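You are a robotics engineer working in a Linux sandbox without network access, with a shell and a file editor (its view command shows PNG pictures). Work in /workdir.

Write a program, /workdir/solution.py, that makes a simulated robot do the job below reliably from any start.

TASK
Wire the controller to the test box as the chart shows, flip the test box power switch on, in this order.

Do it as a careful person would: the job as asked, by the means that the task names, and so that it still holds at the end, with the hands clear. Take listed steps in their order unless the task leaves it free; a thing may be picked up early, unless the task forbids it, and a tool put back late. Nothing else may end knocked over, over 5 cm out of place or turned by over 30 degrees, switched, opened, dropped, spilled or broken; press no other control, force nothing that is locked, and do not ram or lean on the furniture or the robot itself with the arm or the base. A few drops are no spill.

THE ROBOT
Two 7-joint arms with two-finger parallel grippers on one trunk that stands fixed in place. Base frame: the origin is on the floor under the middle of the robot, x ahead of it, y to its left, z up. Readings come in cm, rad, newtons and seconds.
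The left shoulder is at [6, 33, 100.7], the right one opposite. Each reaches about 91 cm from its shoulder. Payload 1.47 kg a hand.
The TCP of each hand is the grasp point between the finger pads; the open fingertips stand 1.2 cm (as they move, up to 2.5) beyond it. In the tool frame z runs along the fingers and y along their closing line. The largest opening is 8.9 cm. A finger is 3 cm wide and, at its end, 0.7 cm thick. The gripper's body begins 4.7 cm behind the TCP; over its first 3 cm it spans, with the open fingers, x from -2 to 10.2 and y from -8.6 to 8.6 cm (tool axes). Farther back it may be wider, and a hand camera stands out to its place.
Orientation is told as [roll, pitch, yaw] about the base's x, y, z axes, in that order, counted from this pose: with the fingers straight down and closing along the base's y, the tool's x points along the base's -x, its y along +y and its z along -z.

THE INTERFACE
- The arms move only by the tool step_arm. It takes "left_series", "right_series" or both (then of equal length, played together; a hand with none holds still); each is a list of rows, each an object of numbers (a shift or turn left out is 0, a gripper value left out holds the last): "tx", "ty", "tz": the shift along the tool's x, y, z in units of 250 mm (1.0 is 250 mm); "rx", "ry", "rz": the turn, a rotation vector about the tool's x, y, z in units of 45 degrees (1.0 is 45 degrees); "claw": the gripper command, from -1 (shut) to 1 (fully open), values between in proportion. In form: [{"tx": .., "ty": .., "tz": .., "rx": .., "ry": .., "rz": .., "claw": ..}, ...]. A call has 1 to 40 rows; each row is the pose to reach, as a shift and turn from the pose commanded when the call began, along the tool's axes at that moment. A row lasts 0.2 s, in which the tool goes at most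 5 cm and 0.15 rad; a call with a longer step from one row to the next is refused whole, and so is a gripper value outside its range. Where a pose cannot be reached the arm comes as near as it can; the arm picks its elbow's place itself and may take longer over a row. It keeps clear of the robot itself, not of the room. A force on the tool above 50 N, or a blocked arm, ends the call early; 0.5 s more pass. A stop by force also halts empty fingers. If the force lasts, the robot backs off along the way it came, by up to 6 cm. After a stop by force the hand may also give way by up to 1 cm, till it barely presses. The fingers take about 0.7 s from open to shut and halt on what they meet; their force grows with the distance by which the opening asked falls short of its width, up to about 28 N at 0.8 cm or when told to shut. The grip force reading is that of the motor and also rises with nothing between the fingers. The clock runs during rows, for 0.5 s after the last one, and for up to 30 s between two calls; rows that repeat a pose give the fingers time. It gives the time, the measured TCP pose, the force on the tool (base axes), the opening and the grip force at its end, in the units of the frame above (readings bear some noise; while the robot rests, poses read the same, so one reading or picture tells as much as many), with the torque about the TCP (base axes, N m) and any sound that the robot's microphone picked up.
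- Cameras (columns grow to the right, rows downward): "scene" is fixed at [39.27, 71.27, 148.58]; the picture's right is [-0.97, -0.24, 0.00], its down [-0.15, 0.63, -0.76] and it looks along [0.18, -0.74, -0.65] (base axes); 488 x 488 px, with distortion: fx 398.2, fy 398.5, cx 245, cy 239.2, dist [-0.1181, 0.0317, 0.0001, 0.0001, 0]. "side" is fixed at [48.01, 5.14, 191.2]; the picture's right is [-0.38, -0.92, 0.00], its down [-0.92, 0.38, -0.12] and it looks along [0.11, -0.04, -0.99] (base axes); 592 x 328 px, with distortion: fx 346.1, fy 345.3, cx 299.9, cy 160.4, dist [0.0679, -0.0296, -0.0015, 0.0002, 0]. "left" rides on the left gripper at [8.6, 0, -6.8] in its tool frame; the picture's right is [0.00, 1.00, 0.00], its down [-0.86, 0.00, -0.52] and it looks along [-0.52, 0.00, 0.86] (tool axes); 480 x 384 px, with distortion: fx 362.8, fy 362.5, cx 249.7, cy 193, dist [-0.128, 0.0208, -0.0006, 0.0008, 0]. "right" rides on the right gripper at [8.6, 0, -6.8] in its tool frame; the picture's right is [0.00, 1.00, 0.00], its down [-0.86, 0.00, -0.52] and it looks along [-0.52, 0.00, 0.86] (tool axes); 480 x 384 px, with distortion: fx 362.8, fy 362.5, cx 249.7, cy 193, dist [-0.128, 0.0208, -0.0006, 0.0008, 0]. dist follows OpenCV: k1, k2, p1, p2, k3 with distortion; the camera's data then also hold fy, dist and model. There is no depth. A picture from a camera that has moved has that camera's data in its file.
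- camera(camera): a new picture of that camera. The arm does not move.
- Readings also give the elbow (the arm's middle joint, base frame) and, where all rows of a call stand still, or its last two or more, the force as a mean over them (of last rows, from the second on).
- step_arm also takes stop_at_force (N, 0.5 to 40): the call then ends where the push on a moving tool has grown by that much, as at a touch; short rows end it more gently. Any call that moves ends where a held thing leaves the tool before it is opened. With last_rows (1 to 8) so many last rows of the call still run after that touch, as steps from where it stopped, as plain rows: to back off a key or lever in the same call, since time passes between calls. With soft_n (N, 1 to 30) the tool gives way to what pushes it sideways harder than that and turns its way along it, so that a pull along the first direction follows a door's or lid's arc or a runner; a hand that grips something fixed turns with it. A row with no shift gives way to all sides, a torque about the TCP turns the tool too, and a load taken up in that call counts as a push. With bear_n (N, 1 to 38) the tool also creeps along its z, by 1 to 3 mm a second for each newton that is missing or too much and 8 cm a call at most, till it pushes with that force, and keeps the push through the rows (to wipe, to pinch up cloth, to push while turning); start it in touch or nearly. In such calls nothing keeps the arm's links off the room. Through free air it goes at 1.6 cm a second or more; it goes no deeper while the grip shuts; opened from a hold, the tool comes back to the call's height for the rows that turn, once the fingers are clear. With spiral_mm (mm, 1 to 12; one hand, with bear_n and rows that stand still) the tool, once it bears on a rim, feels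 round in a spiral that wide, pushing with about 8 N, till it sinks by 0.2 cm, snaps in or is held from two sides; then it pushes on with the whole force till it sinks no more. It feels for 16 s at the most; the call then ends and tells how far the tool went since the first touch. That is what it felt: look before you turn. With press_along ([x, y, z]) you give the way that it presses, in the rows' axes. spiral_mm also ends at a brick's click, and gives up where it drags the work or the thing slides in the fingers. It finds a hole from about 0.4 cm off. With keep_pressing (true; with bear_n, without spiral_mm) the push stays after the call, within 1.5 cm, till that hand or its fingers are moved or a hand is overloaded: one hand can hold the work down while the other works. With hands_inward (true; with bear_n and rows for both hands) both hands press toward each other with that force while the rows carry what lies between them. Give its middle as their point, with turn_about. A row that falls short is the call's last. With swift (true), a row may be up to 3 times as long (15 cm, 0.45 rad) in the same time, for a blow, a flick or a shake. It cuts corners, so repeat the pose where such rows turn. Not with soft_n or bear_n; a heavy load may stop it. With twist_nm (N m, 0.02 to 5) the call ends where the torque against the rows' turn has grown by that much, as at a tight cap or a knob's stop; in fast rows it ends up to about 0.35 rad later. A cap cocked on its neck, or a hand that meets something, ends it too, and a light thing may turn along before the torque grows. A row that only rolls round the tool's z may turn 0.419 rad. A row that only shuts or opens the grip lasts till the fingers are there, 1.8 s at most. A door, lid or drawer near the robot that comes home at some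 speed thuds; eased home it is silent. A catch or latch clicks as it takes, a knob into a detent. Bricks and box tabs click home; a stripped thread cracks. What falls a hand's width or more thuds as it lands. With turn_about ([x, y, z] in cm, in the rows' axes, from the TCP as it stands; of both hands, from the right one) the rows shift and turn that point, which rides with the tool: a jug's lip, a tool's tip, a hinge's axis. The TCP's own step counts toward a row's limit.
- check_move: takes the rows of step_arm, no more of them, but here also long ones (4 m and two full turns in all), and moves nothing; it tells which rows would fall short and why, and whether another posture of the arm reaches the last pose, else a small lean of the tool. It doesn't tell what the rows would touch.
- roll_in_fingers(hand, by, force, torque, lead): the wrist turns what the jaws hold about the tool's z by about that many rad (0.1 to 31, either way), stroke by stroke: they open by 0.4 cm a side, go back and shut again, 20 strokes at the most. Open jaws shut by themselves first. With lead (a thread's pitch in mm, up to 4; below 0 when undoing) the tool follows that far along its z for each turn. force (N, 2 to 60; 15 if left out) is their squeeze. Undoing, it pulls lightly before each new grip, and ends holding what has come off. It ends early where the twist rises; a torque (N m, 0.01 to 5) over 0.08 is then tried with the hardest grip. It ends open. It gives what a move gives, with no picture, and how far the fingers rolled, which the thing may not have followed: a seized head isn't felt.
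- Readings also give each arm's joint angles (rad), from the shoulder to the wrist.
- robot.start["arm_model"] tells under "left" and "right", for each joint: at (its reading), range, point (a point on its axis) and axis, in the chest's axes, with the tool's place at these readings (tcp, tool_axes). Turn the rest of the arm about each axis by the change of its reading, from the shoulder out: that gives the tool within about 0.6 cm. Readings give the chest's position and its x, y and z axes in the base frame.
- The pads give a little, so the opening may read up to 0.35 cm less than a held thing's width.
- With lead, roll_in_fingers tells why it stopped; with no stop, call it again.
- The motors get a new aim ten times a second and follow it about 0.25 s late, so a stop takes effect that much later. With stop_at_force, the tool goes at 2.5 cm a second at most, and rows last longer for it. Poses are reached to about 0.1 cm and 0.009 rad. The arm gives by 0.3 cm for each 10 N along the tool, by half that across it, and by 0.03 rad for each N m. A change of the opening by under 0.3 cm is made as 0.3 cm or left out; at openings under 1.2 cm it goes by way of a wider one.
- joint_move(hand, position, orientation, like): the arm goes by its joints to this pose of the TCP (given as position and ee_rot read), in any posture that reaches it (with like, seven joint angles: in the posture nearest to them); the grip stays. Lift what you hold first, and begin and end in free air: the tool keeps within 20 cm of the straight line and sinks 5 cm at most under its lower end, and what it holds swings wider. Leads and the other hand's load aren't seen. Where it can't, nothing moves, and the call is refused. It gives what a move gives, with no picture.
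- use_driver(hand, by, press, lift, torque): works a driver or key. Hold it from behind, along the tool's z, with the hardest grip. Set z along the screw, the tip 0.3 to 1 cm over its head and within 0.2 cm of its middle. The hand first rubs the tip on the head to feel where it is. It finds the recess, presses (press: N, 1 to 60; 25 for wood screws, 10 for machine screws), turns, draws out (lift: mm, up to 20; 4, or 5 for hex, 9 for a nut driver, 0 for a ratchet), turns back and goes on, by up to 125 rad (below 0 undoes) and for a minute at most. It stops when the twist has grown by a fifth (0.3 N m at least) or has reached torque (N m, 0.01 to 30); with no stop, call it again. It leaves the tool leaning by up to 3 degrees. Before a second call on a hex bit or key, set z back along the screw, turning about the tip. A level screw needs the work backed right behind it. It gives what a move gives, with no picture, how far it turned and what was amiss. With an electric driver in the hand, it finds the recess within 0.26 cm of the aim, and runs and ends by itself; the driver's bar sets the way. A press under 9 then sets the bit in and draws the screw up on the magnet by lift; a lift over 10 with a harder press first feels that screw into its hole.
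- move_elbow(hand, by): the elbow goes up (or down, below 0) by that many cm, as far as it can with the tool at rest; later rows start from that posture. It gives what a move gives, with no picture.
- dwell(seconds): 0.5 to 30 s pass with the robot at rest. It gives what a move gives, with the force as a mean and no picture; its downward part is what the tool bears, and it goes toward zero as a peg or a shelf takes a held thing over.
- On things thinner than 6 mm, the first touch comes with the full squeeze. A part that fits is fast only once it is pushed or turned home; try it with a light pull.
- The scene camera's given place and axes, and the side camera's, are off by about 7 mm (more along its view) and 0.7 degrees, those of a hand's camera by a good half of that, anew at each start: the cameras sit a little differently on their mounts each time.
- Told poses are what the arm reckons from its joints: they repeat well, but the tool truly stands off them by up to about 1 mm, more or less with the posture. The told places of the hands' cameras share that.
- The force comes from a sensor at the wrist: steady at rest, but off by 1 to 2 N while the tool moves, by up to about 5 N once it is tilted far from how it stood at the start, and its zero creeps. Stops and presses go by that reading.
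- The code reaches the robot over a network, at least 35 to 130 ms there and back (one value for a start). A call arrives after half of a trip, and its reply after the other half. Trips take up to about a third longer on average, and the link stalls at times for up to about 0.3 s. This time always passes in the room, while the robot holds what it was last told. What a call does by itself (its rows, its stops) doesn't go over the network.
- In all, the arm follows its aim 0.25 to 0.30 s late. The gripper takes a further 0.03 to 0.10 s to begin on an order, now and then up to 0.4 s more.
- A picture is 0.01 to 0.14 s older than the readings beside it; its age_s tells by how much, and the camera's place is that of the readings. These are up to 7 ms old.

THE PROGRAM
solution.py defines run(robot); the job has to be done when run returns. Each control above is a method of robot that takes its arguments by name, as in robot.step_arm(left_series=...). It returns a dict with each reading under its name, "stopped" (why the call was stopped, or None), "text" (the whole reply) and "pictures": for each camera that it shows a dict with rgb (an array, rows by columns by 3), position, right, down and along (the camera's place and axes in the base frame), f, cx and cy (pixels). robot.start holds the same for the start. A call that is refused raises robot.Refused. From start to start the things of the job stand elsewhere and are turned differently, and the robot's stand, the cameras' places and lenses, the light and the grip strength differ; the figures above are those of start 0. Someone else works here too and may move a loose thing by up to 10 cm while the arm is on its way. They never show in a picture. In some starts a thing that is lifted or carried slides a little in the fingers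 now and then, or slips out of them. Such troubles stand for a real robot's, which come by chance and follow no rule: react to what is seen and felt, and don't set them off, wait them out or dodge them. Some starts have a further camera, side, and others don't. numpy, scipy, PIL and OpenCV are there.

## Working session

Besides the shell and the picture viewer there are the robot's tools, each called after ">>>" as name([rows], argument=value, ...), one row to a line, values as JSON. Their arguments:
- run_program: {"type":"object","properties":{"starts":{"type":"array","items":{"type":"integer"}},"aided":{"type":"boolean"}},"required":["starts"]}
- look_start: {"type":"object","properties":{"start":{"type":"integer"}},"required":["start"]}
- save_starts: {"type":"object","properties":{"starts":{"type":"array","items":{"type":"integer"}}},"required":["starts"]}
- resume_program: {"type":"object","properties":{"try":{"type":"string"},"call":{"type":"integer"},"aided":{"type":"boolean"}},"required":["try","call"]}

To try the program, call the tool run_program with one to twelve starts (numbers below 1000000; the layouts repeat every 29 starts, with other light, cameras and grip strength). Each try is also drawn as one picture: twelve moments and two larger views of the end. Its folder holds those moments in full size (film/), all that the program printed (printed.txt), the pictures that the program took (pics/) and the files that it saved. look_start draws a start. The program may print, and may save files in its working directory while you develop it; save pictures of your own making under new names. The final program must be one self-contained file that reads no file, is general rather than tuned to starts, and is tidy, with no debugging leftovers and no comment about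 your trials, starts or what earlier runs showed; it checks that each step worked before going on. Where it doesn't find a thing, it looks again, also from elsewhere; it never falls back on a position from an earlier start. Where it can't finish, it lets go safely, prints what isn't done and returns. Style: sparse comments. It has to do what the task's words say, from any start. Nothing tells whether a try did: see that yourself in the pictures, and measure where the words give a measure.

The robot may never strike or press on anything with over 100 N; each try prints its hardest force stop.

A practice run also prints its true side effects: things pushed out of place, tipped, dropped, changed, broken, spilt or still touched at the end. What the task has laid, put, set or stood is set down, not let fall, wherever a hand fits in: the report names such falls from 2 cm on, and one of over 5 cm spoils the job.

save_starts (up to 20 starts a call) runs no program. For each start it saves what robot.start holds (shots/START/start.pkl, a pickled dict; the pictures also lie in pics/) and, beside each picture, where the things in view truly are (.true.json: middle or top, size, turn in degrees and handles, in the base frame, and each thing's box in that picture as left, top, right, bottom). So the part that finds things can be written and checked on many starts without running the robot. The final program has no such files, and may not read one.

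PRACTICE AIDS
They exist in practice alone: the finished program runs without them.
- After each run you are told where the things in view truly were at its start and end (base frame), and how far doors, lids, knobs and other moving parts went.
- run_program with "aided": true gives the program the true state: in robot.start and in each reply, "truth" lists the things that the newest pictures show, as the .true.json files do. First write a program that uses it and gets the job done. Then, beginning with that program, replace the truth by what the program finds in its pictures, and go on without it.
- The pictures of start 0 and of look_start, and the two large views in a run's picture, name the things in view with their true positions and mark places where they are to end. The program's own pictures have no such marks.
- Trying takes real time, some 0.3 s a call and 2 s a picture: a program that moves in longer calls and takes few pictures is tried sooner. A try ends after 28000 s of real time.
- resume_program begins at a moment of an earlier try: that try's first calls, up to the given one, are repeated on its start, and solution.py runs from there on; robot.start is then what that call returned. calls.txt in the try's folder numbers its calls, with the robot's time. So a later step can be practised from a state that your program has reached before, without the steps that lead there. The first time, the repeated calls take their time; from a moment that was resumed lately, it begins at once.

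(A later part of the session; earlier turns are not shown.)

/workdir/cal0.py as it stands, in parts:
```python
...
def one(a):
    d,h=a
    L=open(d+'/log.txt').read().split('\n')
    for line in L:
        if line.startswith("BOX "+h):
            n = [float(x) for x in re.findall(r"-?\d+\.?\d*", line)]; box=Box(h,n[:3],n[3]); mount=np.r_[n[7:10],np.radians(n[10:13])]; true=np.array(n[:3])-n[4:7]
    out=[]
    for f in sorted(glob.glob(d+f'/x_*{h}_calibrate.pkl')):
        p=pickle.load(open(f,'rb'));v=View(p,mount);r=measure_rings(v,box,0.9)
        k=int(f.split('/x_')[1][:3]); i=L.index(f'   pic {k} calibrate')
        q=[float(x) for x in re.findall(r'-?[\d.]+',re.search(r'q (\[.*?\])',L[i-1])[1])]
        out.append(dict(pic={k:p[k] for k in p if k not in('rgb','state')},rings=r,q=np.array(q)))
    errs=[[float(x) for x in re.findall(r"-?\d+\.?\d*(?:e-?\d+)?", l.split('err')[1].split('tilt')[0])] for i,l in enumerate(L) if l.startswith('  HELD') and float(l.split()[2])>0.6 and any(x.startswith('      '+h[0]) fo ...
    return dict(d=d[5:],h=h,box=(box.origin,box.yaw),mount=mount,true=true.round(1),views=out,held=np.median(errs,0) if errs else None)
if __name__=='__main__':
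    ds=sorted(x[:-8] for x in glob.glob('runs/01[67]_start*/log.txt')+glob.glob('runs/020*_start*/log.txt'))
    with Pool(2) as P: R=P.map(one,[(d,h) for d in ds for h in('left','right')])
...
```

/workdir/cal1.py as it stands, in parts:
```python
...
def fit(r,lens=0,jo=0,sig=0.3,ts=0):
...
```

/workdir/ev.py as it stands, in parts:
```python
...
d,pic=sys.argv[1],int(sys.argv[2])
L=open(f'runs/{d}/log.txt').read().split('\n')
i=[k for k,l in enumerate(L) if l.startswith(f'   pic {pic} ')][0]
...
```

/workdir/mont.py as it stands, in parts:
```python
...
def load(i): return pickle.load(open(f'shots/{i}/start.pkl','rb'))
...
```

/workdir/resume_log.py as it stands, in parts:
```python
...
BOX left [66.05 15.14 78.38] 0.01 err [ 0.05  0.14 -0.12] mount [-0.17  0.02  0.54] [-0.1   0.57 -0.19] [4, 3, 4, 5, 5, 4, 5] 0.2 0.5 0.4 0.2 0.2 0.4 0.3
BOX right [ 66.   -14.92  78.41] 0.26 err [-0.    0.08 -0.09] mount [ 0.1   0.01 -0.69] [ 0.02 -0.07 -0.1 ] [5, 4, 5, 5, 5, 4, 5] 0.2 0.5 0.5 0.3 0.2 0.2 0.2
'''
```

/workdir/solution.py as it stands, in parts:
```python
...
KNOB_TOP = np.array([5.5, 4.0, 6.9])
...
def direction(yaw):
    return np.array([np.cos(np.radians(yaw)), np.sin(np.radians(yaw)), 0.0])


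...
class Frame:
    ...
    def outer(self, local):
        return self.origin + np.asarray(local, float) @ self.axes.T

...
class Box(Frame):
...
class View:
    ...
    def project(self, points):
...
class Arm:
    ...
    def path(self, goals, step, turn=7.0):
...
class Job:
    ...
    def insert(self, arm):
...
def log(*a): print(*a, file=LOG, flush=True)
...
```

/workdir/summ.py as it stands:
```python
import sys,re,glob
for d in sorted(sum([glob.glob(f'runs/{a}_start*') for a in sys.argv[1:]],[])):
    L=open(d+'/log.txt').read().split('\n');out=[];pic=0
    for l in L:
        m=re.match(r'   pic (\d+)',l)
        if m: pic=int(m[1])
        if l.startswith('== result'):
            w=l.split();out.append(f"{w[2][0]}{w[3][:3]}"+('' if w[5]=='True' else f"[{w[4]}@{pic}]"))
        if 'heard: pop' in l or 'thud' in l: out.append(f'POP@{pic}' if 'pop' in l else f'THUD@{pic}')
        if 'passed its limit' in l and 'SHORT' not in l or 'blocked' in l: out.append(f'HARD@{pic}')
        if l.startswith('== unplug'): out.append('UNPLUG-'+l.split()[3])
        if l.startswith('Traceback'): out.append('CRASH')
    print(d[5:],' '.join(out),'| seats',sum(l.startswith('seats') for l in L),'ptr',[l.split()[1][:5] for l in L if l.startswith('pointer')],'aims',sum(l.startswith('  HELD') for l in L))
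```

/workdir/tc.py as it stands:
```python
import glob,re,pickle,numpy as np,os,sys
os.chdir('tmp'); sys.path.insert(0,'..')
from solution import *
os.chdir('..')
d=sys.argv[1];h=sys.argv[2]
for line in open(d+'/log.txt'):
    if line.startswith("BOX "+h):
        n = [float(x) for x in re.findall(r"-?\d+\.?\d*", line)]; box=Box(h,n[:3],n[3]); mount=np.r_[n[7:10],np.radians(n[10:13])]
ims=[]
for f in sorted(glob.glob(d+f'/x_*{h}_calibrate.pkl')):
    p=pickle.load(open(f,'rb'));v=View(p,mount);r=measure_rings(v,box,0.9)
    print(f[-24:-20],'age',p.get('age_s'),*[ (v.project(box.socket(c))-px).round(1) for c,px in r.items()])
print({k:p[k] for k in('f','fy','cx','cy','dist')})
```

>>> run_program(starts=[87,88,89,90,91,92,93,94,95,96,97,98], aided=true)

```text
start 87: the program ran to its end; ended at 671 s after 334 calls; force stops 0; side effects: none; picture: runs/023_start87/film.png
truly, at the start (base frame, cm): blue lead middle [51.1, -16.7, 74.3]; blue plug middle [46.4, 14.0, 74.6], turned -172.0 degrees; blue plug middle [56.2, -47.2, 74.6], turned -171.0 degrees; red lead middle [46.6, 2.5, 74.3]; red plug middle [44.6, 33.5, 74.6], turned -176.0 degrees; red plug middle [48.1, -28.6, 74.6], turned -179.0 degrees; yellow lead middle [56.1, 3.4, 74.3]; yellow plug middle [60.0, 34.3, 74.6], turned 172.0 degrees; yellow plug middle [52.0, -27.4, 74.7], turned 169.0 degrees; black lead middle [51.9, -5.5, 74.4]; black plug middle [55.6, 25.1, 74.6], turned 174.0 degrees; black plug middle [48.8, -36.0, 74.6], turned 177.0 degrees; green lead middle [59.9, -7.9, 74.3]; green plug middle [61.7, 22.7, 74.6], turned 163.0 degrees; green plug middle [60.8, -38.8, 74.6], turned -178.0 degrees; test box power switch middle [71.5, -16.0, 84.2], turned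 to 0.0 degrees (shut 0.0, open 90.0)
truly, at the end (base frame, cm): blue lead middle [53.3, -11.5, 75.9]; blue plug middle [64.8, 1.6, 78.5], turned 90.0 degrees; blue plug middle [64.8, -20.0, 78.5], turned -90.0 degrees; red lead middle [53.3, -2.1, 76.2]; red plug middle [64.8, 18.4, 78.5], turned 90.0 degrees; red plug middle [64.8, -24.2, 78.5], turned -90.0 degrees; yellow lead middle [57.1, 0.2, 75.7]; yellow plug middle [64.8, 10.0, 78.5], turned 90.0 degrees; yellow plug middle [64.8, -11.6, 78.5], turned -90.0 degrees; black lead middle [54.1, -6.6, 75.7]; black plug middle [64.8, 14.2, 78.5], turned 90.0 degrees; black plug middle [64.8, -28.4, 78.5], turned -90.0 degrees; green lead middle [56.5, -4.5, 76.2]; green plug middle [64.8, 5.8, 78.5], turned 90.0 degrees; green plug middle [64.8, -15.8, 78.5], turned -90.0 degrees; test box power switch middle [71.5, -16.0, 84.2], turned to 90.0 degrees (shut 0.0, open 90.0)
truly, parts that move: test box power switch turns from 0 (shut) to 90 (open) degrees: 0 at the start, 0 to 90 on the way, 90 at the end

start 88: the program ran to its end; ended at 3552 s after 1660 calls; force stops 0; side effects: none; picture: runs/023_start88/film.png
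truly, at the start (base frame, cm): blue lead middle [44.5, -2.5, 74.3]; blue plug middle [43.8, 28.6, 74.6], turned -179.0 degrees; blue plug middle [45.3, -33.6, 74.6], turned -179.0 degrees; red lead middle [60.6, 5.6, 74.3]; red plug middle [58.5, 36.6, 74.6], turned -176.0 degrees; red plug middle [63.6, -25.3, 74.6], turned -172.0 degrees; yellow lead middle [58.7, -15.9, 74.3]; yellow plug middle [52.3, 14.5, 74.6], turned -168.0 degrees; yellow plug middle [65.1, -46.3, 74.6], turned -168.0 degrees; black lead middle [57.9, -3.6, 74.3]; black plug middle [57.1, 27.1, 74.6], turned 178.0 degrees; black plug middle [57.0, -34.1, 74.6], turned -177.0 degrees; green lead middle [62.2, -5.1, 74.3]; green plug middle [61.9, 26.0, 74.6], turned -180.0 degrees; green plug middle [62.4, -36.2, 75.0], turned -180.0 degrees; test box power switch middle [71.5, -16.0, 84.2], turned to 0.0 degrees (shut 0.0, open 90.0)
truly, at the end (base frame, cm): blue lead middle [49.3, -7.9, 75.7]; blue plug middle [64.8, 1.6, 78.5], turned 90.0 degrees; blue plug middle [64.8, -20.0, 78.5], turned -90.0 degrees; red lead middle [54.7, 2.3, 75.1]; red plug middle [64.8, 18.4, 78.5], turned 90.0 degrees; red plug middle [63.2, -25.0, 74.6], turned -161.0 degrees; yellow lead middle [57.2, -8.8, 75.7]; yellow plug middle [64.8, 10.0, 78.5], turned -90.0 degrees; yellow plug middle [64.8, -11.6, 78.5], turned -90.0 degrees; black lead middle [54.6, -6.7, 75.2]; black plug middle [64.8, 14.2, 78.5], turned 90.0 degrees; black plug middle [57.0, -33.1, 74.8], turned -175.0 degrees; green lead middle [55.9, -9.0, 76.4]; green plug middle [64.8, 5.8, 78.5], turned 90.0 degrees; green plug middle [64.8, -15.8, 78.5], turned -90.0 degrees; test box power switch middle [71.5, -16.0, 84.2], turned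 to 0.0 degrees (shut 0.0, open 90.0)
truly, parts that move: test box power switch turns from 0 (shut) to 90 (open) degrees: 0 at the start, 0 to 0 on the way, 0 at the end
Stopping: the wiring could not be finished.
Not done: the red lead is not plugged into the test box.
Not done: the black lead is not plugged into the test box.
Not done: the test box is not switched on.

start 89: the program ran to its end; ended at 678 s after 323 calls; force stops 0; side effects: none; picture: runs/023_start89/film.png
truly, at the start (base frame, cm): blue lead middle [39.6, -17.7, 74.3]; blue plug middle [39.4, 13.4, 74.6], turned -180.0 degrees; blue plug middle [39.8, -48.8, 74.6], turned -180.0 degrees; red lead middle [43.0, -8.9, 74.3]; red plug middle [42.6, 22.2, 74.6], turned -179.0 degrees; red plug middle [43.5, -40.0, 74.6], turned -179.0 degrees; yellow lead middle [46.3, -16.1, 74.3]; yellow plug middle [47.6, 15.0, 74.6], turned 178.0 degrees; yellow plug middle [45.0, -47.2, 74.6], turned 178.0 degrees; black lead middle [56.3, 3.8, 74.3]; black plug middle [61.4, 34.5, 74.6], turned 171.0 degrees; black plug middle [51.2, -26.9, 74.6], turned 171.0 degrees; green lead middle [58.9, -7.2, 74.3]; green plug middle [61.1, 23.9, 74.6], turned 176.0 degrees; green plug middle [56.5, -38.2, 74.6], turned 176.0 degrees; test box power switch middle [66.5, -21.0, 84.2], turned to 0.0 degrees (shut 0.0, open 90.0)
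truly, at the end (base frame, cm): blue lead middle [44.2, -12.6, 76.0]; blue plug middle [59.8, -3.4, 78.5], turned 90.0 degrees; blue plug middle [59.8, -25.0, 78.5], turned -90.0 degrees; red lead middle [48.6, -8.9, 76.2]; red plug middle [59.8, 13.4, 78.5], turned 90.0 degrees; red plug middle [59.8, -29.2, 78.5], turned -90.0 degrees; yellow lead middle [45.4, -8.5, 75.6]; yellow plug middle [59.8, 5.0, 78.5], turned 90.0 degrees; yellow plug middle [59.8, -16.6, 78.5], turned -90.0 degrees; black lead middle [50.4, -11.7, 75.7]; black plug middle [59.8, 9.2, 78.5], turned 90.0 degrees; black plug middle [59.8, -33.4, 78.5], turned -90.0 degrees; green lead middle [51.7, -10.7, 75.9]; green plug middle [59.8, 0.8, 78.5], turned 90.0 degrees; green plug middle [59.8, -20.8, 78.5], turned 90.0 degrees; test box power switch middle [66.5, -21.0, 84.2], turned to 90.0 degrees (shut 0.0, open 90.0)
truly, parts that move: test box power switch turns from 0 (shut) to 90 (open) degrees: 0 at the start, 0 to 90 on the way, 90 at the end

start 90: the program ran to its end; ended at 667 s after 305 calls; force stops 0; side effects: none; picture: runs/023_start90/film.png
truly, at the start (base frame, cm): blue lead middle [34.3, -7.4, 74.3]; blue plug middle [34.8, 23.7, 74.6], turned 179.0 degrees; blue plug middle [33.7, -38.5, 74.6], turned 179.0 degrees; red lead middle [40.2, 0.9, 74.4]; red plug middle [36.0, 31.7, 74.6], turned -173.0 degrees; red plug middle [44.2, -29.8, 74.7], turned 178.0 degrees; yellow lead middle [43.8, -11.8, 74.4]; yellow plug middle [43.1, 18.6, 74.6], turned 176.0 degrees; yellow plug middle [41.1, -42.1, 74.6], turned -180.0 degrees; black lead middle [45.7, -9.3, 74.3]; black plug middle [46.3, 21.8, 74.6], turned 178.0 degrees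; black plug middle [44.5, -40.4, 74.6], turned 177.0 degrees; green lead middle [51.2, -11.9, 74.3]; green plug middle [50.3, 19.2, 74.6], turned -178.0 degrees; green plug middle [52.1, -42.9, 74.6], turned -178.0 degrees; test box power switch middle [61.5, -21.0, 84.2], turned to 0.0 degrees (shut 0.0, open 90.0)
truly, at the end (base frame, cm): blue lead middle [39.2, -13.2, 75.9]; blue plug middle [54.8, -3.4, 78.5], turned 90.0 degrees; blue plug middle [54.8, -25.0, 78.5], turned -90.0 degrees; red lead middle [42.7, -8.0, 76.0]; red plug middle [54.8, 13.4, 78.5], turned 90.0 degrees; red plug middle [54.8, -29.2, 78.5], turned -90.0 degrees; yellow lead middle [43.3, -11.5, 76.0]; yellow plug middle [54.8, 5.0, 78.5], turned -16.0 degrees; yellow plug middle [54.8, -16.6, 78.5], turned -90.0 degrees; black lead middle [43.3, -11.1, 75.5]; black plug middle [54.8, 9.2, 78.5], turned 90.0 degrees; black plug middle [54.8, -33.4, 78.5], turned -90.0 degrees; green lead middle [39.6, -8.0, 75.7]; green plug middle [54.8, 0.8, 78.5], turned 89.0 degrees; green plug middle [54.8, -20.8, 78.5], turned -90.0 degrees; test box power switch middle [61.5, -21.0, 84.2], turned to 90.0 degrees (shut 0.0, open 90.0)
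truly, parts that move: test box power switch turns from 0 (shut) to 90 (open) degrees: 0 at the start, 0 to 90 on the way, 90 at the end

start 91: the program ran to its end; ended at 720 s after 363 calls; force stops 0; side effects: none; picture: runs/023_start91/film.png
truly, at the start (base frame, cm): blue lead middle [52.2, -13.3, 74.4]; blue plug middle [46.2, 17.0, 74.7], turned -173.0 degrees; blue plug middle [56.3, -43.7, 74.6], turned -171.0 degrees; red lead middle [47.3, -10.0, 74.5]; red plug middle [50.2, 19.7, 74.7], turned 177.0 degrees; red plug middle [44.4, -39.9, 74.6], turned 176.0 degrees; yellow lead middle [48.8, 0.3, 74.4]; yellow plug middle [50.8, 31.2, 74.7], turned 174.0 degrees; yellow plug middle [47.0, -30.5, 74.7], turned 179.0 degrees; black lead middle [53.1, 9.2, 74.3]; black plug middle [48.4, 39.9, 74.6], turned -172.0 degrees; black plug middle [57.8, -21.5, 74.6], turned -171.0 degrees; green lead middle [59.9, -1.4, 74.3]; green plug middle [61.5, 29.7, 74.6], turned 177.0 degrees; green plug middle [58.3, -32.4, 74.6], turned 177.0 degrees; test box power switch middle [71.5, -11.0, 84.2], turned to 0.0 degrees (shut 0.0, open 90.0)
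truly, at the end (base frame, cm): blue lead middle [51.1, -3.8, 75.7]; blue plug middle [64.8, 6.6, 78.5], turned 90.0 degrees; blue plug middle [64.8, -15.0, 78.5], turned -90.0 degrees; red lead middle [53.9, 2.6, 76.1]; red plug middle [64.8, 23.4, 78.5], turned 90.0 degrees; red plug middle [64.8, -19.2, 78.5], turned -90.0 degrees; yellow lead middle [50.6, 3.9, 75.7]; yellow plug middle [64.8, 15.0, 78.5], turned 90.0 degrees; yellow plug middle [64.8, -6.6, 78.5], turned -90.0 degrees; black lead middle [55.8, 0.3, 75.8]; black plug middle [64.8, 19.2, 78.5], turned 90.0 degrees; black plug middle [64.8, -23.4, 78.5], turned -90.0 degrees; green lead middle [57.6, 0.8, 75.7]; green plug middle [64.8, 10.8, 78.5], turned 90.0 degrees; green plug middle [64.8, -10.8, 78.5], turned -90.0 degrees; test box power switch middle [71.5, -11.0, 84.2], turned to 90.0 degrees (shut 0.0, open 90.0)
truly, parts that move: test box power switch turns from 0 (shut) to 90 (open) degrees: 0 at the start, 0 to 90 on the way, 90 at the end

start 92: the program ran to its end; ended at 605 s after 289 calls; force stops 0; side effects: none; picture: runs/023_start92/film.png
truly, at the start (base frame, cm): blue lead middle [40.0, -6.6, 74.3]; blue plug middle [40.6, 24.5, 74.6], turned 179.0 degrees; blue plug middle [39.5, -37.7, 74.6], turned 179.0 degrees; red lead middle [48.7, -15.8, 74.3]; red plug middle [45.7, 15.1, 74.6], turned -176.0 degrees; red plug middle [51.6, -46.8, 74.6], turned -175.0 degrees; yellow lead middle [54.2, 3.5, 74.3]; yellow plug middle [59.8, 34.1, 74.6], turned 169.0 degrees; yellow plug middle [48.2, -27.0, 74.7], turned 169.0 degrees; black lead middle [47.7, -5.9, 74.3]; black plug middle [49.2, 24.0, 74.6], turned 178.0 degrees; black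 plug middle [44.4, -35.2, 74.6], turned -167.0 degrees; green lead middle [57.1, -12.0, 74.3]; green plug middle [55.0, 19.0, 74.6], turned -171.0 degrees; green plug middle [58.2, -43.1, 74.6], turned -178.0 degrees; test box power switch middle [66.5, -16.0, 84.2], turned to 0.0 degrees (shut 0.0, open 90.0)
truly, at the end (base frame, cm): blue lead middle [46.5, -3.8, 76.0]; blue plug middle [59.8, 1.6, 78.5], turned 90.0 degrees; blue plug middle [59.8, -20.0, 78.5], turned -90.0 degrees; red lead middle [48.0, -3.7, 75.7]; red plug middle [59.8, 18.4, 78.5], turned 90.0 degrees; red plug middle [59.8, -24.2, 78.5], turned -90.0 degrees; yellow lead middle [54.4, 3.0, 75.6]; yellow plug middle [59.8, 10.0, 78.5], turned 90.0 degrees; yellow plug middle [59.8, -11.6, 78.5], turned 90.0 degrees; black lead middle [48.1, -7.2, 75.8]; black plug middle [59.8, 14.2, 78.5], turned 90.0 degrees; black plug middle [59.8, -28.4, 78.5], turned -90.0 degrees; green lead middle [54.2, -2.8, 76.3]; green plug middle [59.8, 5.8, 78.5], turned -136.0 degrees; green plug middle [59.8, -15.8, 78.5], turned -90.0 degrees; test box power switch middle [66.5, -16.0, 84.2], turned to 90.0 degrees (shut 0.0, open 90.0)
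truly, parts that move: test box power switch turns from 0 (shut) to 90 (open) degrees: 0 at the start, 0 to 90 on the way, 90 at the end

start 93: the program ran to its end; ended at 655 s after 302 calls; force stops 0; side effects: none; picture: runs/023_start93/film.png
truly, at the start (base frame, cm): blue lead middle [40.4, -5.3, 74.6]; blue plug middle [35.2, 25.3, 74.6], turned 180.0 degrees; blue plug middle [46.0, -36.0, 74.6], turned 161.0 degrees; red lead middle [37.3, 6.7, 74.4]; red plug middle [35.7, 37.6, 74.6], turned -178.0 degrees; red plug middle [38.3, -24.1, 74.6], turned -177.0 degrees; yellow lead middle [41.5, -0.2, 74.4]; yellow plug middle [42.1, 30.5, 74.6], turned -180.0 degrees; yellow plug middle [42.1, -30.0, 74.6], turned -159.0 degrees; black lead middle [50.1, 11.3, 74.3]; black plug middle [54.3, 42.1, 74.6], turned 170.0 degrees; black plug middle [45.9, -19.5, 74.6], turned 172.0 degrees; green lead middle [51.5, 2.7, 74.3]; green plug middle [54.4, 33.7, 74.6], turned 171.0 degrees; green plug middle [49.2, -28.3, 74.6], turned 176.0 degrees; test box power switch middle [61.5, -6.0, 84.2], turned to 0.0 degrees (shut 0.0, open 90.0)
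truly, at the end (base frame, cm): blue lead middle [39.6, 0.0, 75.9]; blue plug middle [54.8, 11.6, 78.5], turned 122.0 degrees; blue plug middle [54.8, -10.0, 78.5], turned -90.0 degrees; red lead middle [42.8, 7.0, 76.0]; red plug middle [54.8, 28.4, 78.5], turned 90.0 degrees; red plug middle [54.8, -14.2, 78.5], turned -90.0 degrees; yellow lead middle [44.1, 2.6, 76.0]; yellow plug middle [54.8, 20.0, 78.5], turned 90.0 degrees; yellow plug middle [54.8, -1.6, 78.5], turned -90.0 degrees; black lead middle [47.0, 4.0, 75.5]; black plug middle [54.8, 24.2, 78.5], turned 90.0 degrees; black plug middle [54.8, -18.4, 78.5], turned 90.0 degrees; green lead middle [46.9, 4.4, 76.2]; green plug middle [54.8, 15.8, 78.5], turned 90.0 degrees; green plug middle [54.8, -5.8, 78.5], turned -90.0 degrees; test box power switch middle [61.5, -6.0, 84.2], turned to 90.0 degrees (shut 0.0, open 90.0)
truly, parts that move: test box power switch turns from 0 (shut) to 90 (open) degrees: 0 at the start, 0 to 90 on the way, 90 at the end

start 94: the program ran to its end; ended at 632 s after 294 calls; force stops 0; side effects: none; picture: runs/023_start94/film.png
truly, at the start (base frame, cm): blue lead middle [43.3, -6.3, 74.3]; blue plug middle [43.4, 24.8, 74.6], turned 180.0 degrees; blue plug middle [43.2, -37.4, 74.6], turned 180.0 degrees; red lead middle [47.6, -9.0, 74.3]; red plug middle [47.7, 22.0, 74.6], turned 180.0 degrees; red plug middle [47.5, -40.1, 74.6], turned 180.0 degrees; yellow lead middle [51.6, -8.7, 74.3]; yellow plug middle [51.0, 22.4, 74.6], turned -179.0 degrees; yellow plug middle [52.3, -39.8, 74.6], turned -179.0 degrees; black lead middle [56.0, -7.4, 74.3]; black plug middle [55.9, 23.7, 74.6], turned -180.0 degrees; black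 plug middle [56.2, -38.5, 74.6], turned -180.0 degrees; green lead middle [60.8, 2.1, 74.3]; green plug middle [61.4, 33.2, 74.6], turned 179.0 degrees; green plug middle [60.1, -29.0, 74.6], turned 179.0 degrees; test box power switch middle [71.5, -16.0, 84.2], turned to 0.0 degrees (shut 0.0, open 90.0)
truly, at the end (base frame, cm): blue lead middle [49.3, -6.8, 75.9]; blue plug middle [64.8, 1.6, 78.5], turned 90.0 degrees; blue plug middle [64.8, -20.0, 78.5], turned -90.0 degrees; red lead middle [52.8, -2.6, 76.2]; red plug middle [64.8, 18.4, 78.5], turned 90.0 degrees; red plug middle [64.8, -24.2, 78.5], turned -90.0 degrees; yellow lead middle [51.5, -1.5, 75.8]; yellow plug middle [64.8, 10.0, 78.5], turned 90.0 degrees; yellow plug middle [64.8, -11.6, 78.5], turned -90.0 degrees; black lead middle [53.4, -6.9, 75.6]; black plug middle [64.8, 14.2, 78.5], turned 90.0 degrees; black plug middle [64.8, -28.4, 78.5], turned -90.0 degrees; green lead middle [58.1, -4.6, 76.1]; green plug middle [64.8, 5.8, 78.5], turned 90.0 degrees; green plug middle [64.8, -15.8, 78.5], turned -92.0 degrees; test box power switch middle [71.5, -16.0, 84.2], turned to 90.0 degrees (shut 0.0, open 90.0)
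truly, parts that move: test box power switch turns from 0 (shut) to 90 (open) degrees: 0 at the start, 0 to 90 on the way, 90 at the end

start 95: the program ran to its end; ended at 813 s after 420 calls; force stops 0; side effects: none; picture: runs/023_start95/film.png
truly, at the start (base frame, cm): blue lead middle [47.6, -14.5, 74.3]; blue plug middle [46.1, 16.6, 74.6], turned -177.0 degrees; blue plug middle [49.1, -45.6, 74.6], turned -177.0 degrees; red lead middle [60.9, -15.4, 74.3]; red plug middle [58.2, 15.1, 74.6], turned -169.0 degrees; red plug middle [63.9, -46.0, 74.6], turned -172.0 degrees; yellow lead middle [54.7, -12.5, 74.3]; yellow plug middle [52.7, 18.6, 74.6], turned -176.0 degrees; yellow plug middle [56.8, -43.5, 74.6], turned -176.0 degrees; black lead middle [58.2, -3.0, 74.3]; black plug middle [54.5, 27.7, 74.6], turned -172.0 degrees; black plug middle [63.4, -33.3, 74.7], turned -164.0 degrees; green lead middle [62.7, 1.7, 74.3]; green plug middle [66.3, 32.5, 74.6], turned 172.0 degrees; green plug middle [59.0, -29.0, 74.7], turned 173.0 degrees; test box power switch middle [71.5, -16.0, 84.2], turned to 0.0 degrees (shut 0.0, open 90.0)
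truly, at the end (base frame, cm): blue lead middle [49.6, -6.0, 75.8]; blue plug middle [64.8, 1.6, 78.5], turned 90.0 degrees; blue plug middle [64.8, -20.0, 78.5], turned -90.0 degrees; red lead middle [53.9, -5.1, 75.7]; red plug middle [64.8, 18.4, 78.5], turned 90.0 degrees; red plug middle [64.8, -24.2, 78.5], turned -90.0 degrees; yellow lead middle [54.5, -7.5, 75.6]; yellow plug middle [64.8, 10.0, 78.5], turned 90.0 degrees; yellow plug middle [64.8, -11.6, 78.5], turned -90.0 degrees; black lead middle [54.4, -8.2, 75.6]; black plug middle [64.8, 14.2, 78.5], turned 90.0 degrees; black plug middle [64.8, -28.4, 78.5], turned -90.0 degrees; green lead middle [58.0, -2.7, 75.7]; green plug middle [64.8, 5.8, 78.5], turned 90.0 degrees; green plug middle [64.8, -15.8, 78.5], turned 91.0 degrees; test box power switch middle [71.5, -16.0, 84.2], turned to 90.0 degrees (shut 0.0, open 90.0)
truly, parts that move: test box power switch turns from 0 (shut) to 90 (open) degrees: 0 at the start, 0 to 90 on the way, 90 at the end

start 96: the program ran to its end; ended at 646 s after 293 calls; force stops 0; side effects: none; picture: runs/023_start96/film.png
truly, at the start (base frame, cm): blue lead middle [51.6, -7.4, 74.3]; blue plug middle [49.5, 23.4, 74.6], turned -174.0 degrees; blue plug middle [54.6, -38.1, 74.6], turned -176.0 degrees; red lead middle [53.0, 2.2, 74.3]; red plug middle [53.8, 33.2, 74.6], turned 178.0 degrees; red plug middle [52.4, -28.8, 74.6], turned -179.0 degrees; yellow lead middle [61.2, 14.9, 74.4]; yellow plug middle [56.9, 45.4, 74.6], turned 177.0 degrees; yellow plug middle [67.3, -15.5, 74.7], turned -169.0 degrees; black lead middle [58.4, 9.9, 74.3]; black plug middle [61.6, 40.3, 74.6], turned -171.0 degrees;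 black plug middle [55.5, -20.9, 74.6], turned 175.0 degrees; green lead middle [65.7, -3.2, 74.3]; green plug middle [63.1, 27.8, 74.6], turned -175.0 degrees; green plug middle [68.2, -34.2, 74.6], turned -175.0 degrees; test box power switch middle [76.5, -6.0, 84.2], turned to 0.0 degrees (shut 0.0, open 90.0)
truly, at the end (base frame, cm): blue lead middle [54.2, 1.6, 75.9]; blue plug middle [69.8, 11.6, 78.5], turned 90.0 degrees; blue plug middle [69.8, -10.0, 78.5], turned -90.0 degrees; red lead middle [57.6, 7.5, 75.9]; red plug middle [69.8, 28.4, 78.5], turned 90.0 degrees; red plug middle [69.8, -14.2, 78.5], turned -90.0 degrees; yellow lead middle [61.4, 9.6, 76.2]; yellow plug middle [69.8, 20.0, 78.5], turned 90.0 degrees; yellow plug middle [69.8, -1.6, 78.5], turned -90.0 degrees; black lead middle [58.1, 3.8, 75.6]; black plug middle [69.8, 24.2, 78.5], turned 90.0 degrees; black plug middle [69.8, -18.4, 78.5], turned -90.0 degrees; green lead middle [58.5, 2.3, 75.9]; green plug middle [69.8, 15.8, 78.5], turned 90.0 degrees; green plug middle [69.8, -5.8, 78.5], turned -90.0 degrees; test box power switch middle [76.5, -6.0, 84.2], turned to 90.0 degrees (shut 0.0, open 90.0)
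truly, parts that move: test box power switch turns from 0 (shut) to 90 (open) degrees: 0 at the start, 0 to 90 on the way, 90 at the end

start 97: the program ran to its end; ended at 645 s after 306 calls; force stops 0; side effects: none; picture: runs/023_start97/film.png
truly, at the start (base frame, cm): blue lead middle [45.1, 8.6, 74.3]; blue plug middle [45.9, 39.7, 74.6], turned 178.0 degrees; blue plug middle [44.3, -22.5, 74.6], turned 178.0 degrees; red lead middle [49.1, -4.2, 74.3]; red plug middle [48.6, 26.9, 74.6], turned -179.0 degrees; red plug middle [49.6, -35.3, 74.6], turned -179.0 degrees; yellow lead middle [63.7, 11.2, 74.3]; yellow plug middle [63.3, 42.4, 74.6], turned -180.0 degrees; yellow plug middle [63.7, -19.9, 74.6], turned -180.0 degrees; black lead middle [58.5, 6.1, 74.3]; black plug middle [59.9, 37.1, 74.6], turned 177.0 degrees; black plug middle [57.1, -25.0, 74.6], turned 177.0 degrees; green lead middle [61.0, -11.2, 74.3]; green plug middle [60.0, 19.8, 74.7], turned -173.0 degrees; green plug middle [59.6, -42.2, 74.6], turned 177.0 degrees; test box power switch middle [71.5, -11.0, 84.2], turned to 0.0 degrees (shut 0.0, open 90.0)
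truly, at the end (base frame, cm): blue lead middle [50.3, 0.1, 75.8]; blue plug middle [64.8, 6.6, 78.5], turned 90.0 degrees; blue plug middle [64.8, -15.0, 78.5], turned -90.0 degrees; red lead middle [52.8, 1.9, 75.7]; red plug middle [64.8, 23.4, 78.5], turned 90.0 degrees; red plug middle [64.8, -19.2, 78.5], turned -90.0 degrees; yellow lead middle [56.2, 1.9, 75.9]; yellow plug middle [64.8, 15.0, 78.5], turned 90.0 degrees; yellow plug middle [64.8, -6.6, 78.5], turned -90.0 degrees; black lead middle [55.0, -0.7, 75.6]; black plug middle [64.8, 19.2, 78.5], turned 90.0 degrees; black plug middle [64.8, -23.4, 78.5], turned -90.0 degrees; green lead middle [56.8, -3.2, 76.3]; green plug middle [64.8, 10.8, 78.5], turned 90.0 degrees; green plug middle [64.8, -10.8, 78.5], turned -90.0 degrees; test box power switch middle [71.5, -11.0, 84.2], turned to 90.0 degrees (shut 0.0, open 90.0)
truly, parts that move: test box power switch turns from 0 (shut) to 90 (open) degrees: 0 at the start, 0 to 90 on the way, 90 at the end

start 98: the program ran to its end; ended at 775 s after 386 calls; force stops 0; side effects: none; picture: runs/023_start98/film.png
truly, at the start (base frame, cm): blue lead middle [33.2, -12.5, 74.3]; blue plug middle [34.0, 18.5, 74.6], turned 179.0 degrees; blue plug middle [32.4, -43.6, 74.6], turned 178.0 degrees; red lead middle [36.4, 2.7, 74.3]; red plug middle [33.5, 33.6, 74.6], turned -175.0 degrees; red plug middle [39.3, -28.3, 74.6], turned -175.0 degrees; yellow lead middle [54.6, -17.9, 74.3]; yellow plug middle [54.9, 13.2, 74.6], turned 176.0 degrees; yellow plug middle [57.0, -48.9, 74.6], turned -176.0 degrees; black lead middle [50.3, -8.1, 74.3]; black plug middle [46.2, 22.7, 74.6], turned -172.0 degrees;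 black plug middle [54.4, -39.0, 74.6], turned -172.0 degrees; green lead middle [52.6, 0.4, 74.3]; green plug middle [53.0, 31.5, 74.6], turned 179.0 degrees; green plug middle [52.1, -30.7, 74.7], turned 176.0 degrees; test box power switch middle [61.5, -16.0, 84.2], turned to 0.0 degrees (shut 0.0, open 90.0)
truly, at the end (base frame, cm): blue lead middle [40.9, -6.6, 75.6]; blue plug middle [54.8, 1.6, 78.5], turned 90.0 degrees; blue plug middle [54.8, -20.0, 78.5], turned -90.0 degrees; red lead middle [42.6, -2.7, 75.9]; red plug middle [54.8, 18.4, 78.5], turned 90.0 degrees; red plug middle [54.8, -24.2, 78.5], turned -90.0 degrees; yellow lead middle [45.3, -7.3, 75.7]; yellow plug middle [54.8, 10.0, 78.5], turned 90.0 degrees; yellow plug middle [54.8, -11.6, 78.5], turned -90.0 degrees; black lead middle [45.6, -6.9, 75.8]; black plug middle [54.8, 14.2, 78.5], turned 90.0 degrees; black plug middle [54.8, -28.4, 78.5], turned -90.0 degrees; green lead middle [43.5, -4.5, 75.9]; green plug middle [54.8, 5.8, 78.5], turned 90.0 degrees; green plug middle [54.8, -15.8, 78.5], turned -90.0 degrees; test box power switch middle [61.5, -16.0, 84.2], turned to 0.1 degrees (shut 0.0, open 90.0)
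truly, parts that move: test box power switch turns from 0 (shut) to 90 (open) degrees: 0 at the start, 0 to 0.1 on the way, 0.1 at the end
Stopping: the switch did not go over.
Not done: the test box is not switched on.
```

```bash
cd /workdir && python3 summ.py 023 | cut -c1-700; L=runs/023_start98/log.txt; n=$(grep -n "^seats right" $L | tail -1 | cut -d: -f1); tail -n +$n $L | head -24 | cut -c1-260; grep pointer $L
```

```text
023_start87 lgre[shift-pinch@20] rgre lblu rblu lyel ryel[None@42] lbla rred lgre ryel[plug@61] lred rbla ryel[plug@74] ryel | seats 2 ptr ['45.2', '-42.4'] aims 10
023_start88 lblu ryel lgre rgre[shift-pinch@35] lyel rblu lbla rbla lred rgre UNPLUG-black POP@71 rred[None@72] rbla UNPLUG-black POP@83 rred[None@84] rbla UNPLUG-black POP@95 rred[None@96] rbla UNPLUG-black POP@107 rred[None@108] rbla UNPLUG-black POP@115 rred[None@116] rbla UNPLUG-black POP@123 rred[None@124] rbla UNPLUG-black POP@135 rred[None@136] rbla UNPLUG-black POP@147 rred[None@148] UNPLUG-red rbla UNPLUG-black POP@160 rred[None@161] rbla UNPLUG-black POP@172 rred[None@173] rbla UNPLUG-black POP@184 rred[None@185] rbla UNPLUG-black POP@196 rred[None@197] rbla UNPLUG-black POP@208 rred[None@209] rbla UNPLUG-black POP@216 rred[None@217] rbla UNPLUG-black POP@224 rred[None@225] rbla UN
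023_start89 lgre[shift-pinch@20] rbla[shift-plug@24] lblu rgre[shift-pinch@33] lyel ryel lbla rblu lred rred lgre rgre rbla | seats 2 ptr ['44.0', '-45.7'] aims 10
023_start90 lgre[shift-pinch@20] rgre[shift-pinch@24] lblu ryel lyel rgre lbla rred lred rblu lgre rbla | seats 2 ptr ['44.33', '-44.3'] aims 10
023_start91 lgre[shift-pinch@20] rbla lblu ryel[plug@33] lgre rgre lred[None@46] rblu lyel[shift-pinch@55] rred lyel ryel lbla lred[shift-pinch@79] lred | seats 2 ptr ['44.85', '-45.8'] aims 10
023_start92 lgre[shift-pinch@20] rgre lblu rblu lyel ryel lgre rbla lred rred lbla | seats 2 ptr ['43.33', '-45.2'] aims 10
023_start93 lgre[shift-pinch@20] ryel lblu rgre lyel rblu lbla rbla[plug@53] lgre rred lred rbla | seats 2 ptr ['44.0', '-44.6'] aims 10
023_start94 lblu rgre[shift-pinch@25] lgre ryel lbla rblu lyel rred lred rgre rbla | seats 2 ptr ['45.27', '-45.0'] aims 10
023_start95 lgre[shift-pinch@20] rgre[shift-plug@24] lred rred[shift-pinch@33] lblu rbla[shift-pinch@42] lgre ryel lyel[shift-pinch@56] rblu lyel rgre lbla rred[None@79] rbla[plug@85] rred[plug@88] rred rbla | seats 2 ptr ['43.41', '-45.7'] aims 11
023_start96 lgre ryel[shift-pinch@25] lblu ryel lyel rgre lbla rblu lred rred rbla | seats 2 ptr ['45.33', '-45.0'] aims 10
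023_start97 lgre[shift-pinch@20] ryel[shift-pinch@24] lgre rgre lblu rblu lyel ryel lbla rbla lred rred | seats 2 ptr ['44.0', '-45.3'] aims 10
023_start98 lyel[shift-pinch@20] rgre[shift-pinch@24] lgre ryel[None@34] lblu ryel[None@44] lyel ryel[shift-drag@54] lbla rblu lred rred rgre rbla ryel | seats 2 ptr ['57.0', 'None', '57.0', 'None'] aims 10
seats right [ 0.98 -0.05] [ 0.98 -0.01] [0.96 0.05] [0.97 0.08] [0.96 0.  ]
      r 729.8 [ 43.59 -32.67  99.7 ] [-90.  -20.1   0.1] [0.4, -0.6, -0.3] 8.88 q [-1.874, 0.96, 2.033, 2.264, -0.511, 1.321, -1.119]
      r 732.6 [ 49.27 -16.15  95.53] [-135.8   -0.    -0.2] [0.7, -0.5, -0.3] 2.56 q [-1.443, 0.017, 1.819, 2.08, -0.016, 1.066, -0.389]
      r 734.2 [ 61.23 -16.33  92.49] [-135.8   -0.1   -0.1] [0.2, -0.4, -0.6] 2.56 q [-2.063, -0.623, 2.121, 1.623, 0.56, 1.218, -0.829]
   pic 92 switch_on
pointer 57.0 0.0
      r 735.6 [ 61.21 -16.34  89.6 ] [-124.   -0.    0.] [0.2, -0.3, -0.3] 2.56 q [-2.087, -0.637, 2.176, 1.665, 0.567, 1.147, -1.04]
      r 737.8 [ 61.28 -16.37  86.75] [-124.    -0.1   -0.1] [-1.4, -1.0, 3.8] 2.59 q [-2.115, -0.665, 2.224, 1.695, 0.592, 1.084, -1.056]
      r 739.0 [ 61.14 -16.18  86.79] [-124.3   -0.    -0.2] [-4.2, 1.2, 4.6] 1.41 q [-2.108, -0.663, 2.22, 1.696, 0.592, 1.087, -1.047]
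      r 740.6 [ 61.26 -16.24  86.77] [-135.7   -0.3   -0.1] [-0.7, 2.1, 0.1] 1.31 q [-2.082, -0.688, 2.178, 1.696, 0.63, 1.096, -0.873] stopped in row 5 (right hand): the held thing left the tool; the commanded pose is now the measured one
   SHORT [0.01 0.1  0.19] [100.72  -0.29  -0.11] stopped in row 5 (right hand): the held thing left the tool; the commanded pose is now the measured 
      r 741.6 [ 61.37 -16.45  86.76] [-135.7   -0.3   -0.1] [0.4, -0.7, -0.4] 2.64 q [-2.087, -0.689, 2.178, 1.693, 0.632, 1.098, -0.878]
      r 743.4 [ 61.27 -16.44  92.77] [-135.6   -0.3   -0.1] [0.1, -0.3, -0.4] 2.64 q [-2.056, -0.625, 2.107, 1.621, 0.569, 1.223, -0.84]
      r 746.9 [ 61.27 -16.49  92.53] [-225.8   -0.     0.1] [0.5, -0.4, -0.5] 2.64 q [-1.941, -0.82, 1.855, 1.595, 0.803, 1.347, 0.607]
   pic 93 switch_on
pointer None 0.0
      r 750.4 [ 61.28 -16.4   92.59] [-135.9   -0.1    0.4] [0.2, -0.5, -0.4] 2.64 q [-2.046, -0.634, 2.096, 1.623, 0.572, 1.218, -0.836]
   pic 94 switch_on
pointer 57.0 0.0
      r 751.8 [ 61.23 -16.39  89.61] [-124.1    0.2    0.2] [0.1, -0.4, -0.4] 2.64 q [-2.087, -0.637, 2.176, 1.665, 0.562, 1.143, -1.037]
      r 754.0 [ 61.27 -16.37  86.78] [-124.1   -0.     0.1] [-1.1, -0.3, 3.4] 2.64 q [-2.1, -0.675, 2.203, 1.695, 0.604, 1.089, -1.061]
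      r 755.6 [ 61.08 -16.19  86.78] [-124.4   -0.1   -0.3] [-5.0, 1.8, 4.8] 1.41 q [-2.098, -0.674, 2.203, 1.696, 0.609, 1.093, -1.056]
      r 757.4 [ 61.15 -16.24  86.76] [-137.1   -0.3   -0.4] [-0.4, -0.2, 0.2] 1.28 q [-2.07, -0.698, 2.157, 1.696, 0.651, 1.107, -0.86] stopped in row 5 (right hand): the held thing left the tool; the commanded pose is now the measured one
   SHORT [-0.1   0.1   0.18] [99.35 -0.29 -0.4 ] stopped in row 5 (right hand): the held thing left the tool; the commanded pose is now the measured 
pointer 57.0 0.0
pointer None 0.0
pointer 57.0 0.0
pointer None 0.0
```

```bash
cd /workdir && grep ^BOX runs/023_start98/log.txt | cut -c1-170; python3 - <<'E'
import pickle,numpy as np,os,sys,re,cv2,glob
os.chdir('tmp'); sys.path.insert(0,'..')
from solution import *
os.chdir('..')
ims=[]
for d,k in (('023_start98',92),('023_start98',93),('023_start90',None)):
    n=[float(x) for x in re.findall(r"-?\d+\.?\d*", [l for l in open(f'runs/{d}/log.txt') if l.startswith('BOX right')][0])];box=Box('right',n[:3],n[3])
    f=glob.glob(f'runs/{d}/x_{k:03d}*')[0] if k else sorted(glob.glob(f'runs/{d}/x_*switch_on*'))[0]
    p=pickle.load(open(f,'rb'));v=View(p,p['mount']);c=v.project(box.outer(KNOB_TOP)).astype(int)
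    im=p['rgb'].copy();red=np.uint8(np.repeat(v.maps['red'][...,None],3,2)*255)
    for a in (im,red):
        a=cv2.resize(np.pad(a,((70,70),(70,70),(0,0)))[c[1]:c[1]+140,c[0]:c[0]+140],None,fx=2.5,fy=2.5,interpolation=cv2.INTER_CUBIC)
        for r in (0,.4,1.3): cv2.circle(a,tuple(((v.project(box.outer(KNOB_TOP+r*direction(45)))-c+70.5)*2.5).astype(int)),2,(0,255,255),-1)
        ims.append(a)
cv2.imwrite('v/a.png',np.vstack([np.hstack(ims[0::2]),np.hstack(ims[1::2])])[...,::-1])
E
```

```text
BOX left [56.01 10.11 78.36] -0.04 err [ 0.01  0.11 -0.14] mount [-0.    0.07 -1.04] [-0.02 -0.1   0.14] [5, 2, 5, 5, 5, 5, 5] 0.2 0.2 0.2 0.1 0.1 0.1 0.1
BOX right [ 55.69 -20.26  78.58] -0.86 err [-0.31 -0.26  0.08] mount [-0.34 -0.23 -0.61] [-0.77 -0.25  0.47] [5, 5, 5, 5, 5, 5, 5] 0.8 6.9 1.4 4.7 1.6 2.1 0.3
```

View /workdir/v/a.png

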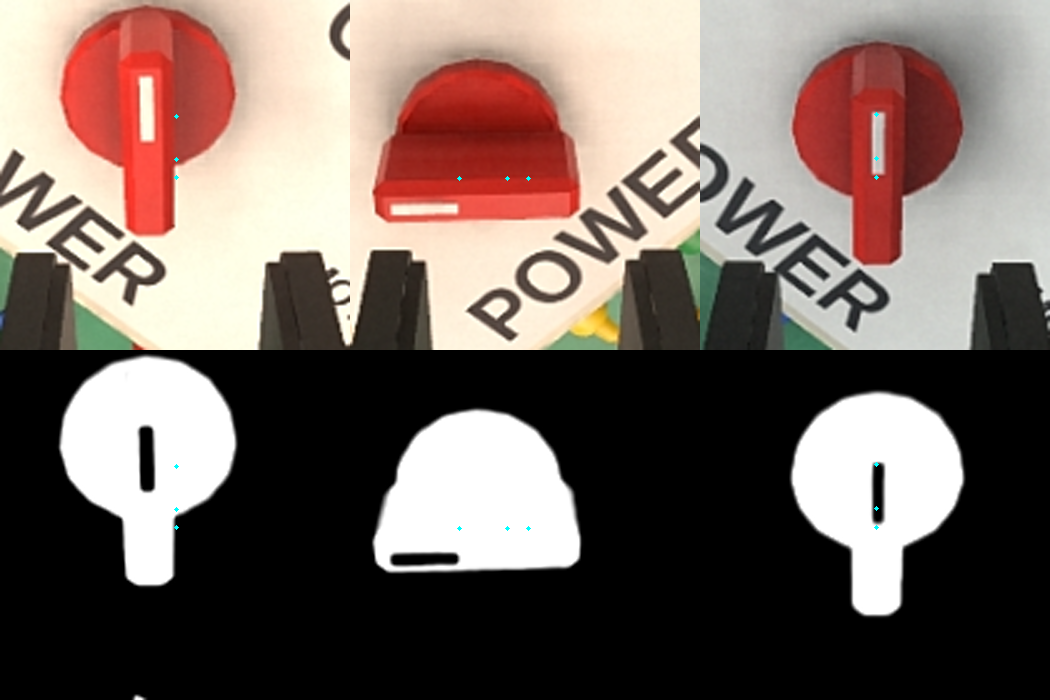

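```bash
cd /workdir && L=runs/023_start98/log.txt; sed -n '/^BOX left/,/^BOX right/p' $L | grep -v pic | cut -c1-150; grep -E "TOUCH right|AIM" $L | cut -c1-110; python3 tc.py runs/023_start98 right | head -7; grep -h "^BOX" runs/02[23]*/log.txt | awk '{m=0; for(i=NF-6;i<=NF;i++) if($i+0>m) m=$i+0; printf "%s%.1f ", substr($2,1,1), m}'; sed -i "s|glob.glob('runs/01\[67\]_start\*/log.txt')+glob.glob('runs/020\*_start\*/log.txt')|glob.glob('runs/02[23]*_start*/log.txt')|; s|cal.pkl|cal_b.pkl|" cal0.py; python3 cal0.py | head -1; python3 - <<'E'
from cal1 import *
R=pickle.load(open('cal_b.pkl','rb'))
r=[r for r in R if r['d']=='023_start98' and r['h']=='right'][0]
for name,kw in (('plain',{}),('joints',dict(jo=.003,sig=.12)),('joints',dict(jo=.01,sig=.12))):
    x,e=fit(r,**kw);print(name,'rms %.2f'%e.std(),'box',x[6:9]-r['true'],'%.2f'%x[9],'mount',x[:3],np.degrees(x[3:6]),x[14:21]*kw.get('jo',0)*1000)
E
```

```text
BOX left [56.01 10.11 78.36] -0.04 err [ 0.01  0.11 -0.14] mount [-0.    0.07 -1.04] [-0.02 -0.1   0.14] [5, 2, 5, 5, 5, 5, 5] 0.2 0.2 0.2 0.1 0.1 0.1
      l 30.1 [53.73 10.12 91.99] [ 0.1  9.9 -0.2] [0.1, -0.2, -0.2] 8.88 q [-0.742, 0.524, 1.368, 2.011, -0.745, 0.988, -2.168]
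      l 33.1 [ 39.94  41.93 104.11] [29.8  0.2  0. ] [0.1, -0.3, -0.3] 8.88 q [-2.056, 0.913, 2.246, 2.196, -0.668, 1.613, -2.222]
      r 35.0 [ 39.57 -27.81 100.  ] [-29.9  -0.   -0.1] [0.3, -0.3, -0.1] 8.88 q [0.855, -0.569, -0.578, 2.375, -0.316, 1.272, -2.171]
   JOINT_MOVE right [-0.04 -0.03  0.01] [-0.22 -0.11  0.03] [-1.707, 0.942, 2.222, 2.332, -0.698, 1.52, -1.796]
      r 41.5 [ 44.04 -17.7   94.55] [-9.5 15.1 -0.2] [-0.2, -0.4, 0.0] 8.88 q [-1.433, 0.763, 2.061, 2.423, -0.972, 1.157, -1.831]
      r 44.1 [ 51.23 -13.01  89.79] [-54.9  20.1   0.1] [-0.1, 0.1, -0.3] 8.88 q [-0.564, 0.393, 1.222, 2.059, -0.82, 1.115, -1.107]
      r 46.9 [ 48.71 -22.17  87.97] [-24.8  15.   25. ] [-0.1, -0.1, -0.2] 8.88 q [-1.632, 0.723, 1.688, 2.592, -1.161, 0.436, -1.805]
      r 49.9 [ 48.73 -19.06  85.92] [-5.2 35.   0.3] [0.4, -0.2, -0.1] 8.88 q [-1.497, 0.25, 1.796, 2.573, -1.557, 0.421, -1.4]
      r 52.4 [ 50.59 -15.04  88.65] [  0.1  14.8 -21.9] [0.2, -0.2, 0.0] 8.88 q [-0.56, 0.382, 1.22, 2.115, -0.923, 1.15, -1.937]
      r 54.6 [ 53.16 -20.26  92.67] [-0.2 -4.8 -0.1] [-0.2, -0.1, -0.2] 8.88 q [-0.925, 0.567, 1.388, 1.918, -0.553, 1.248, -2.47]
      r 56.3 [ 53.42 -20.2   87.06] [ 0.1 10.1 -0.2] [0.1, 0.1, -0.3] 8.88 q [-1.04, 0.476, 1.382, 2.225, -0.771, 0.792, -2.316]
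BOX right [ 55.69 -20.26  78.58] -0.86 err [-0.31 -0.26  0.08] mount [-0.34 -0.23 -0.61] [-0.77 -0.25  0.47] [5, 5, 5, 5, 5, 5, 5] 0.8 6.9 1.4 4.7 1.6
TOUCH right [ 45.54 -30.11  74.08] [-0.07 -0.11] [74.01 73.97]
  AIM tip [-0.53 -0.02  0.08] true centre [-3.4 -0.1  0.1] (90.0, 90)
  AIM tip [-0.56  0.01  0.04] true centre [-3.4  0.   0.1] (90.0, 90)
  AIM tip [-0.5  -0.01 -0.02] true centre [-3.3  0.   0. ] (90.0, 90)
  AIM tip [-0.49  0.01 -0.02] true centre [-3.4  0.   0. ] (90.0, 92)
  AIM tip [-0.49 -0.01  0.03] true centre [-3.   0.1  0.2] (-91.0, 92)
  AIM tip [-0.53 -0.01  0.03] true centre [-3.4  0.   0. ] (90.0, 92)
  AIM tip [-0.53 -0.03 -0.03] true centre [-3.2  0.   0.1] (-91.0, 90)
  AIM tip [-0.49 -0.03 -0.03] true centre [-3.   0.1  0.1] (-91.0, 90)
  AIM tip [-0.52 -0.01 -0.  ] true centre [-3.3  0.1  0. ] (-90.0, 93)
  AIM tip [-0.41 -0.01 -0.02] true centre [-3.   0.1  0.1] (-91.0, 92)
_008 age 0.051 [ 0.1 -0.5] [ 0.4 -0.5] [ 0.6 -0.5] [ 0.7 -0.5] [ 0.8 -0.4]
_009 age 0.03 [-1.   7.1] [-0.6  5.6] [-0.3  4.3] [-0.2  3.5] [0.1 2.7]
_010 age 0.032 [ 1.2 -1.3] [ 1.1 -1.1] [ 0.9 -0.9] [ 0.7 -0.6] [ 0.3 -0.1]
_011 age 0.04 [ 1.5 -4.6] [ 1.1 -4.2] [ 0.6 -3.9] [-0.1 -3.4] [-0.8 -2.9]
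_012 age 0.024 [-0.6  1.7] [-0.2  1.4] [0.1 1.2] [0.1 1. ] [-0.   0.8]
_013 age 0.031 [-2.1  0.8] [-1.6  0.5] [-1.3  0.3] [-1.1  0.1] [-0.9 -0.1]
_014 age 0.049 [-0.2  0.2] [0.1 0.2] [0.2 0.2] [0.1 0.2] [-0.1  0.3]
l0.9 r0.4 l0.5 r0.4 l0.9 r1.9 l0.7 r0.6 l0.3 r0.4 l0.5 r1.2 l0.6 r1.0 l0.8 r0.5 l0.8 r0.4 l0.2 r0.4 l0.5 r0.5 l0.3 r1.2 l1.1 r0.2 l0.6 r0.4 l1.0 r1.1 l0.4 r0.6 l0.7 r1.1 l0.2 r6.9 36 2
plain rms 1.86 box [-0.32 -0.3   0.06] -0.99 mount [-0.38 -0.25 -0.62] [-0.79 -0.23  0.57] [0. 0. 0. 0. 0. 0. 0.]
joints rms 0.13 box [-0.08  0.04  0.04] 0.06 mount [-0.17  0.25 -0.4 ] [-0.06 -0.09  0.25] [-0.47 -4.71  1.89  6.62 -6.04 -6.16  0.9 ]
joints rms 0.13 box [-0.   -0.22  0.03] -0.25 mount [-0.2   0.25 -0.4 ] [-0.07  0.01  0.08] [-5.83 -4.74  1.88  6.59 -6.06 -6.25  4.36]
```

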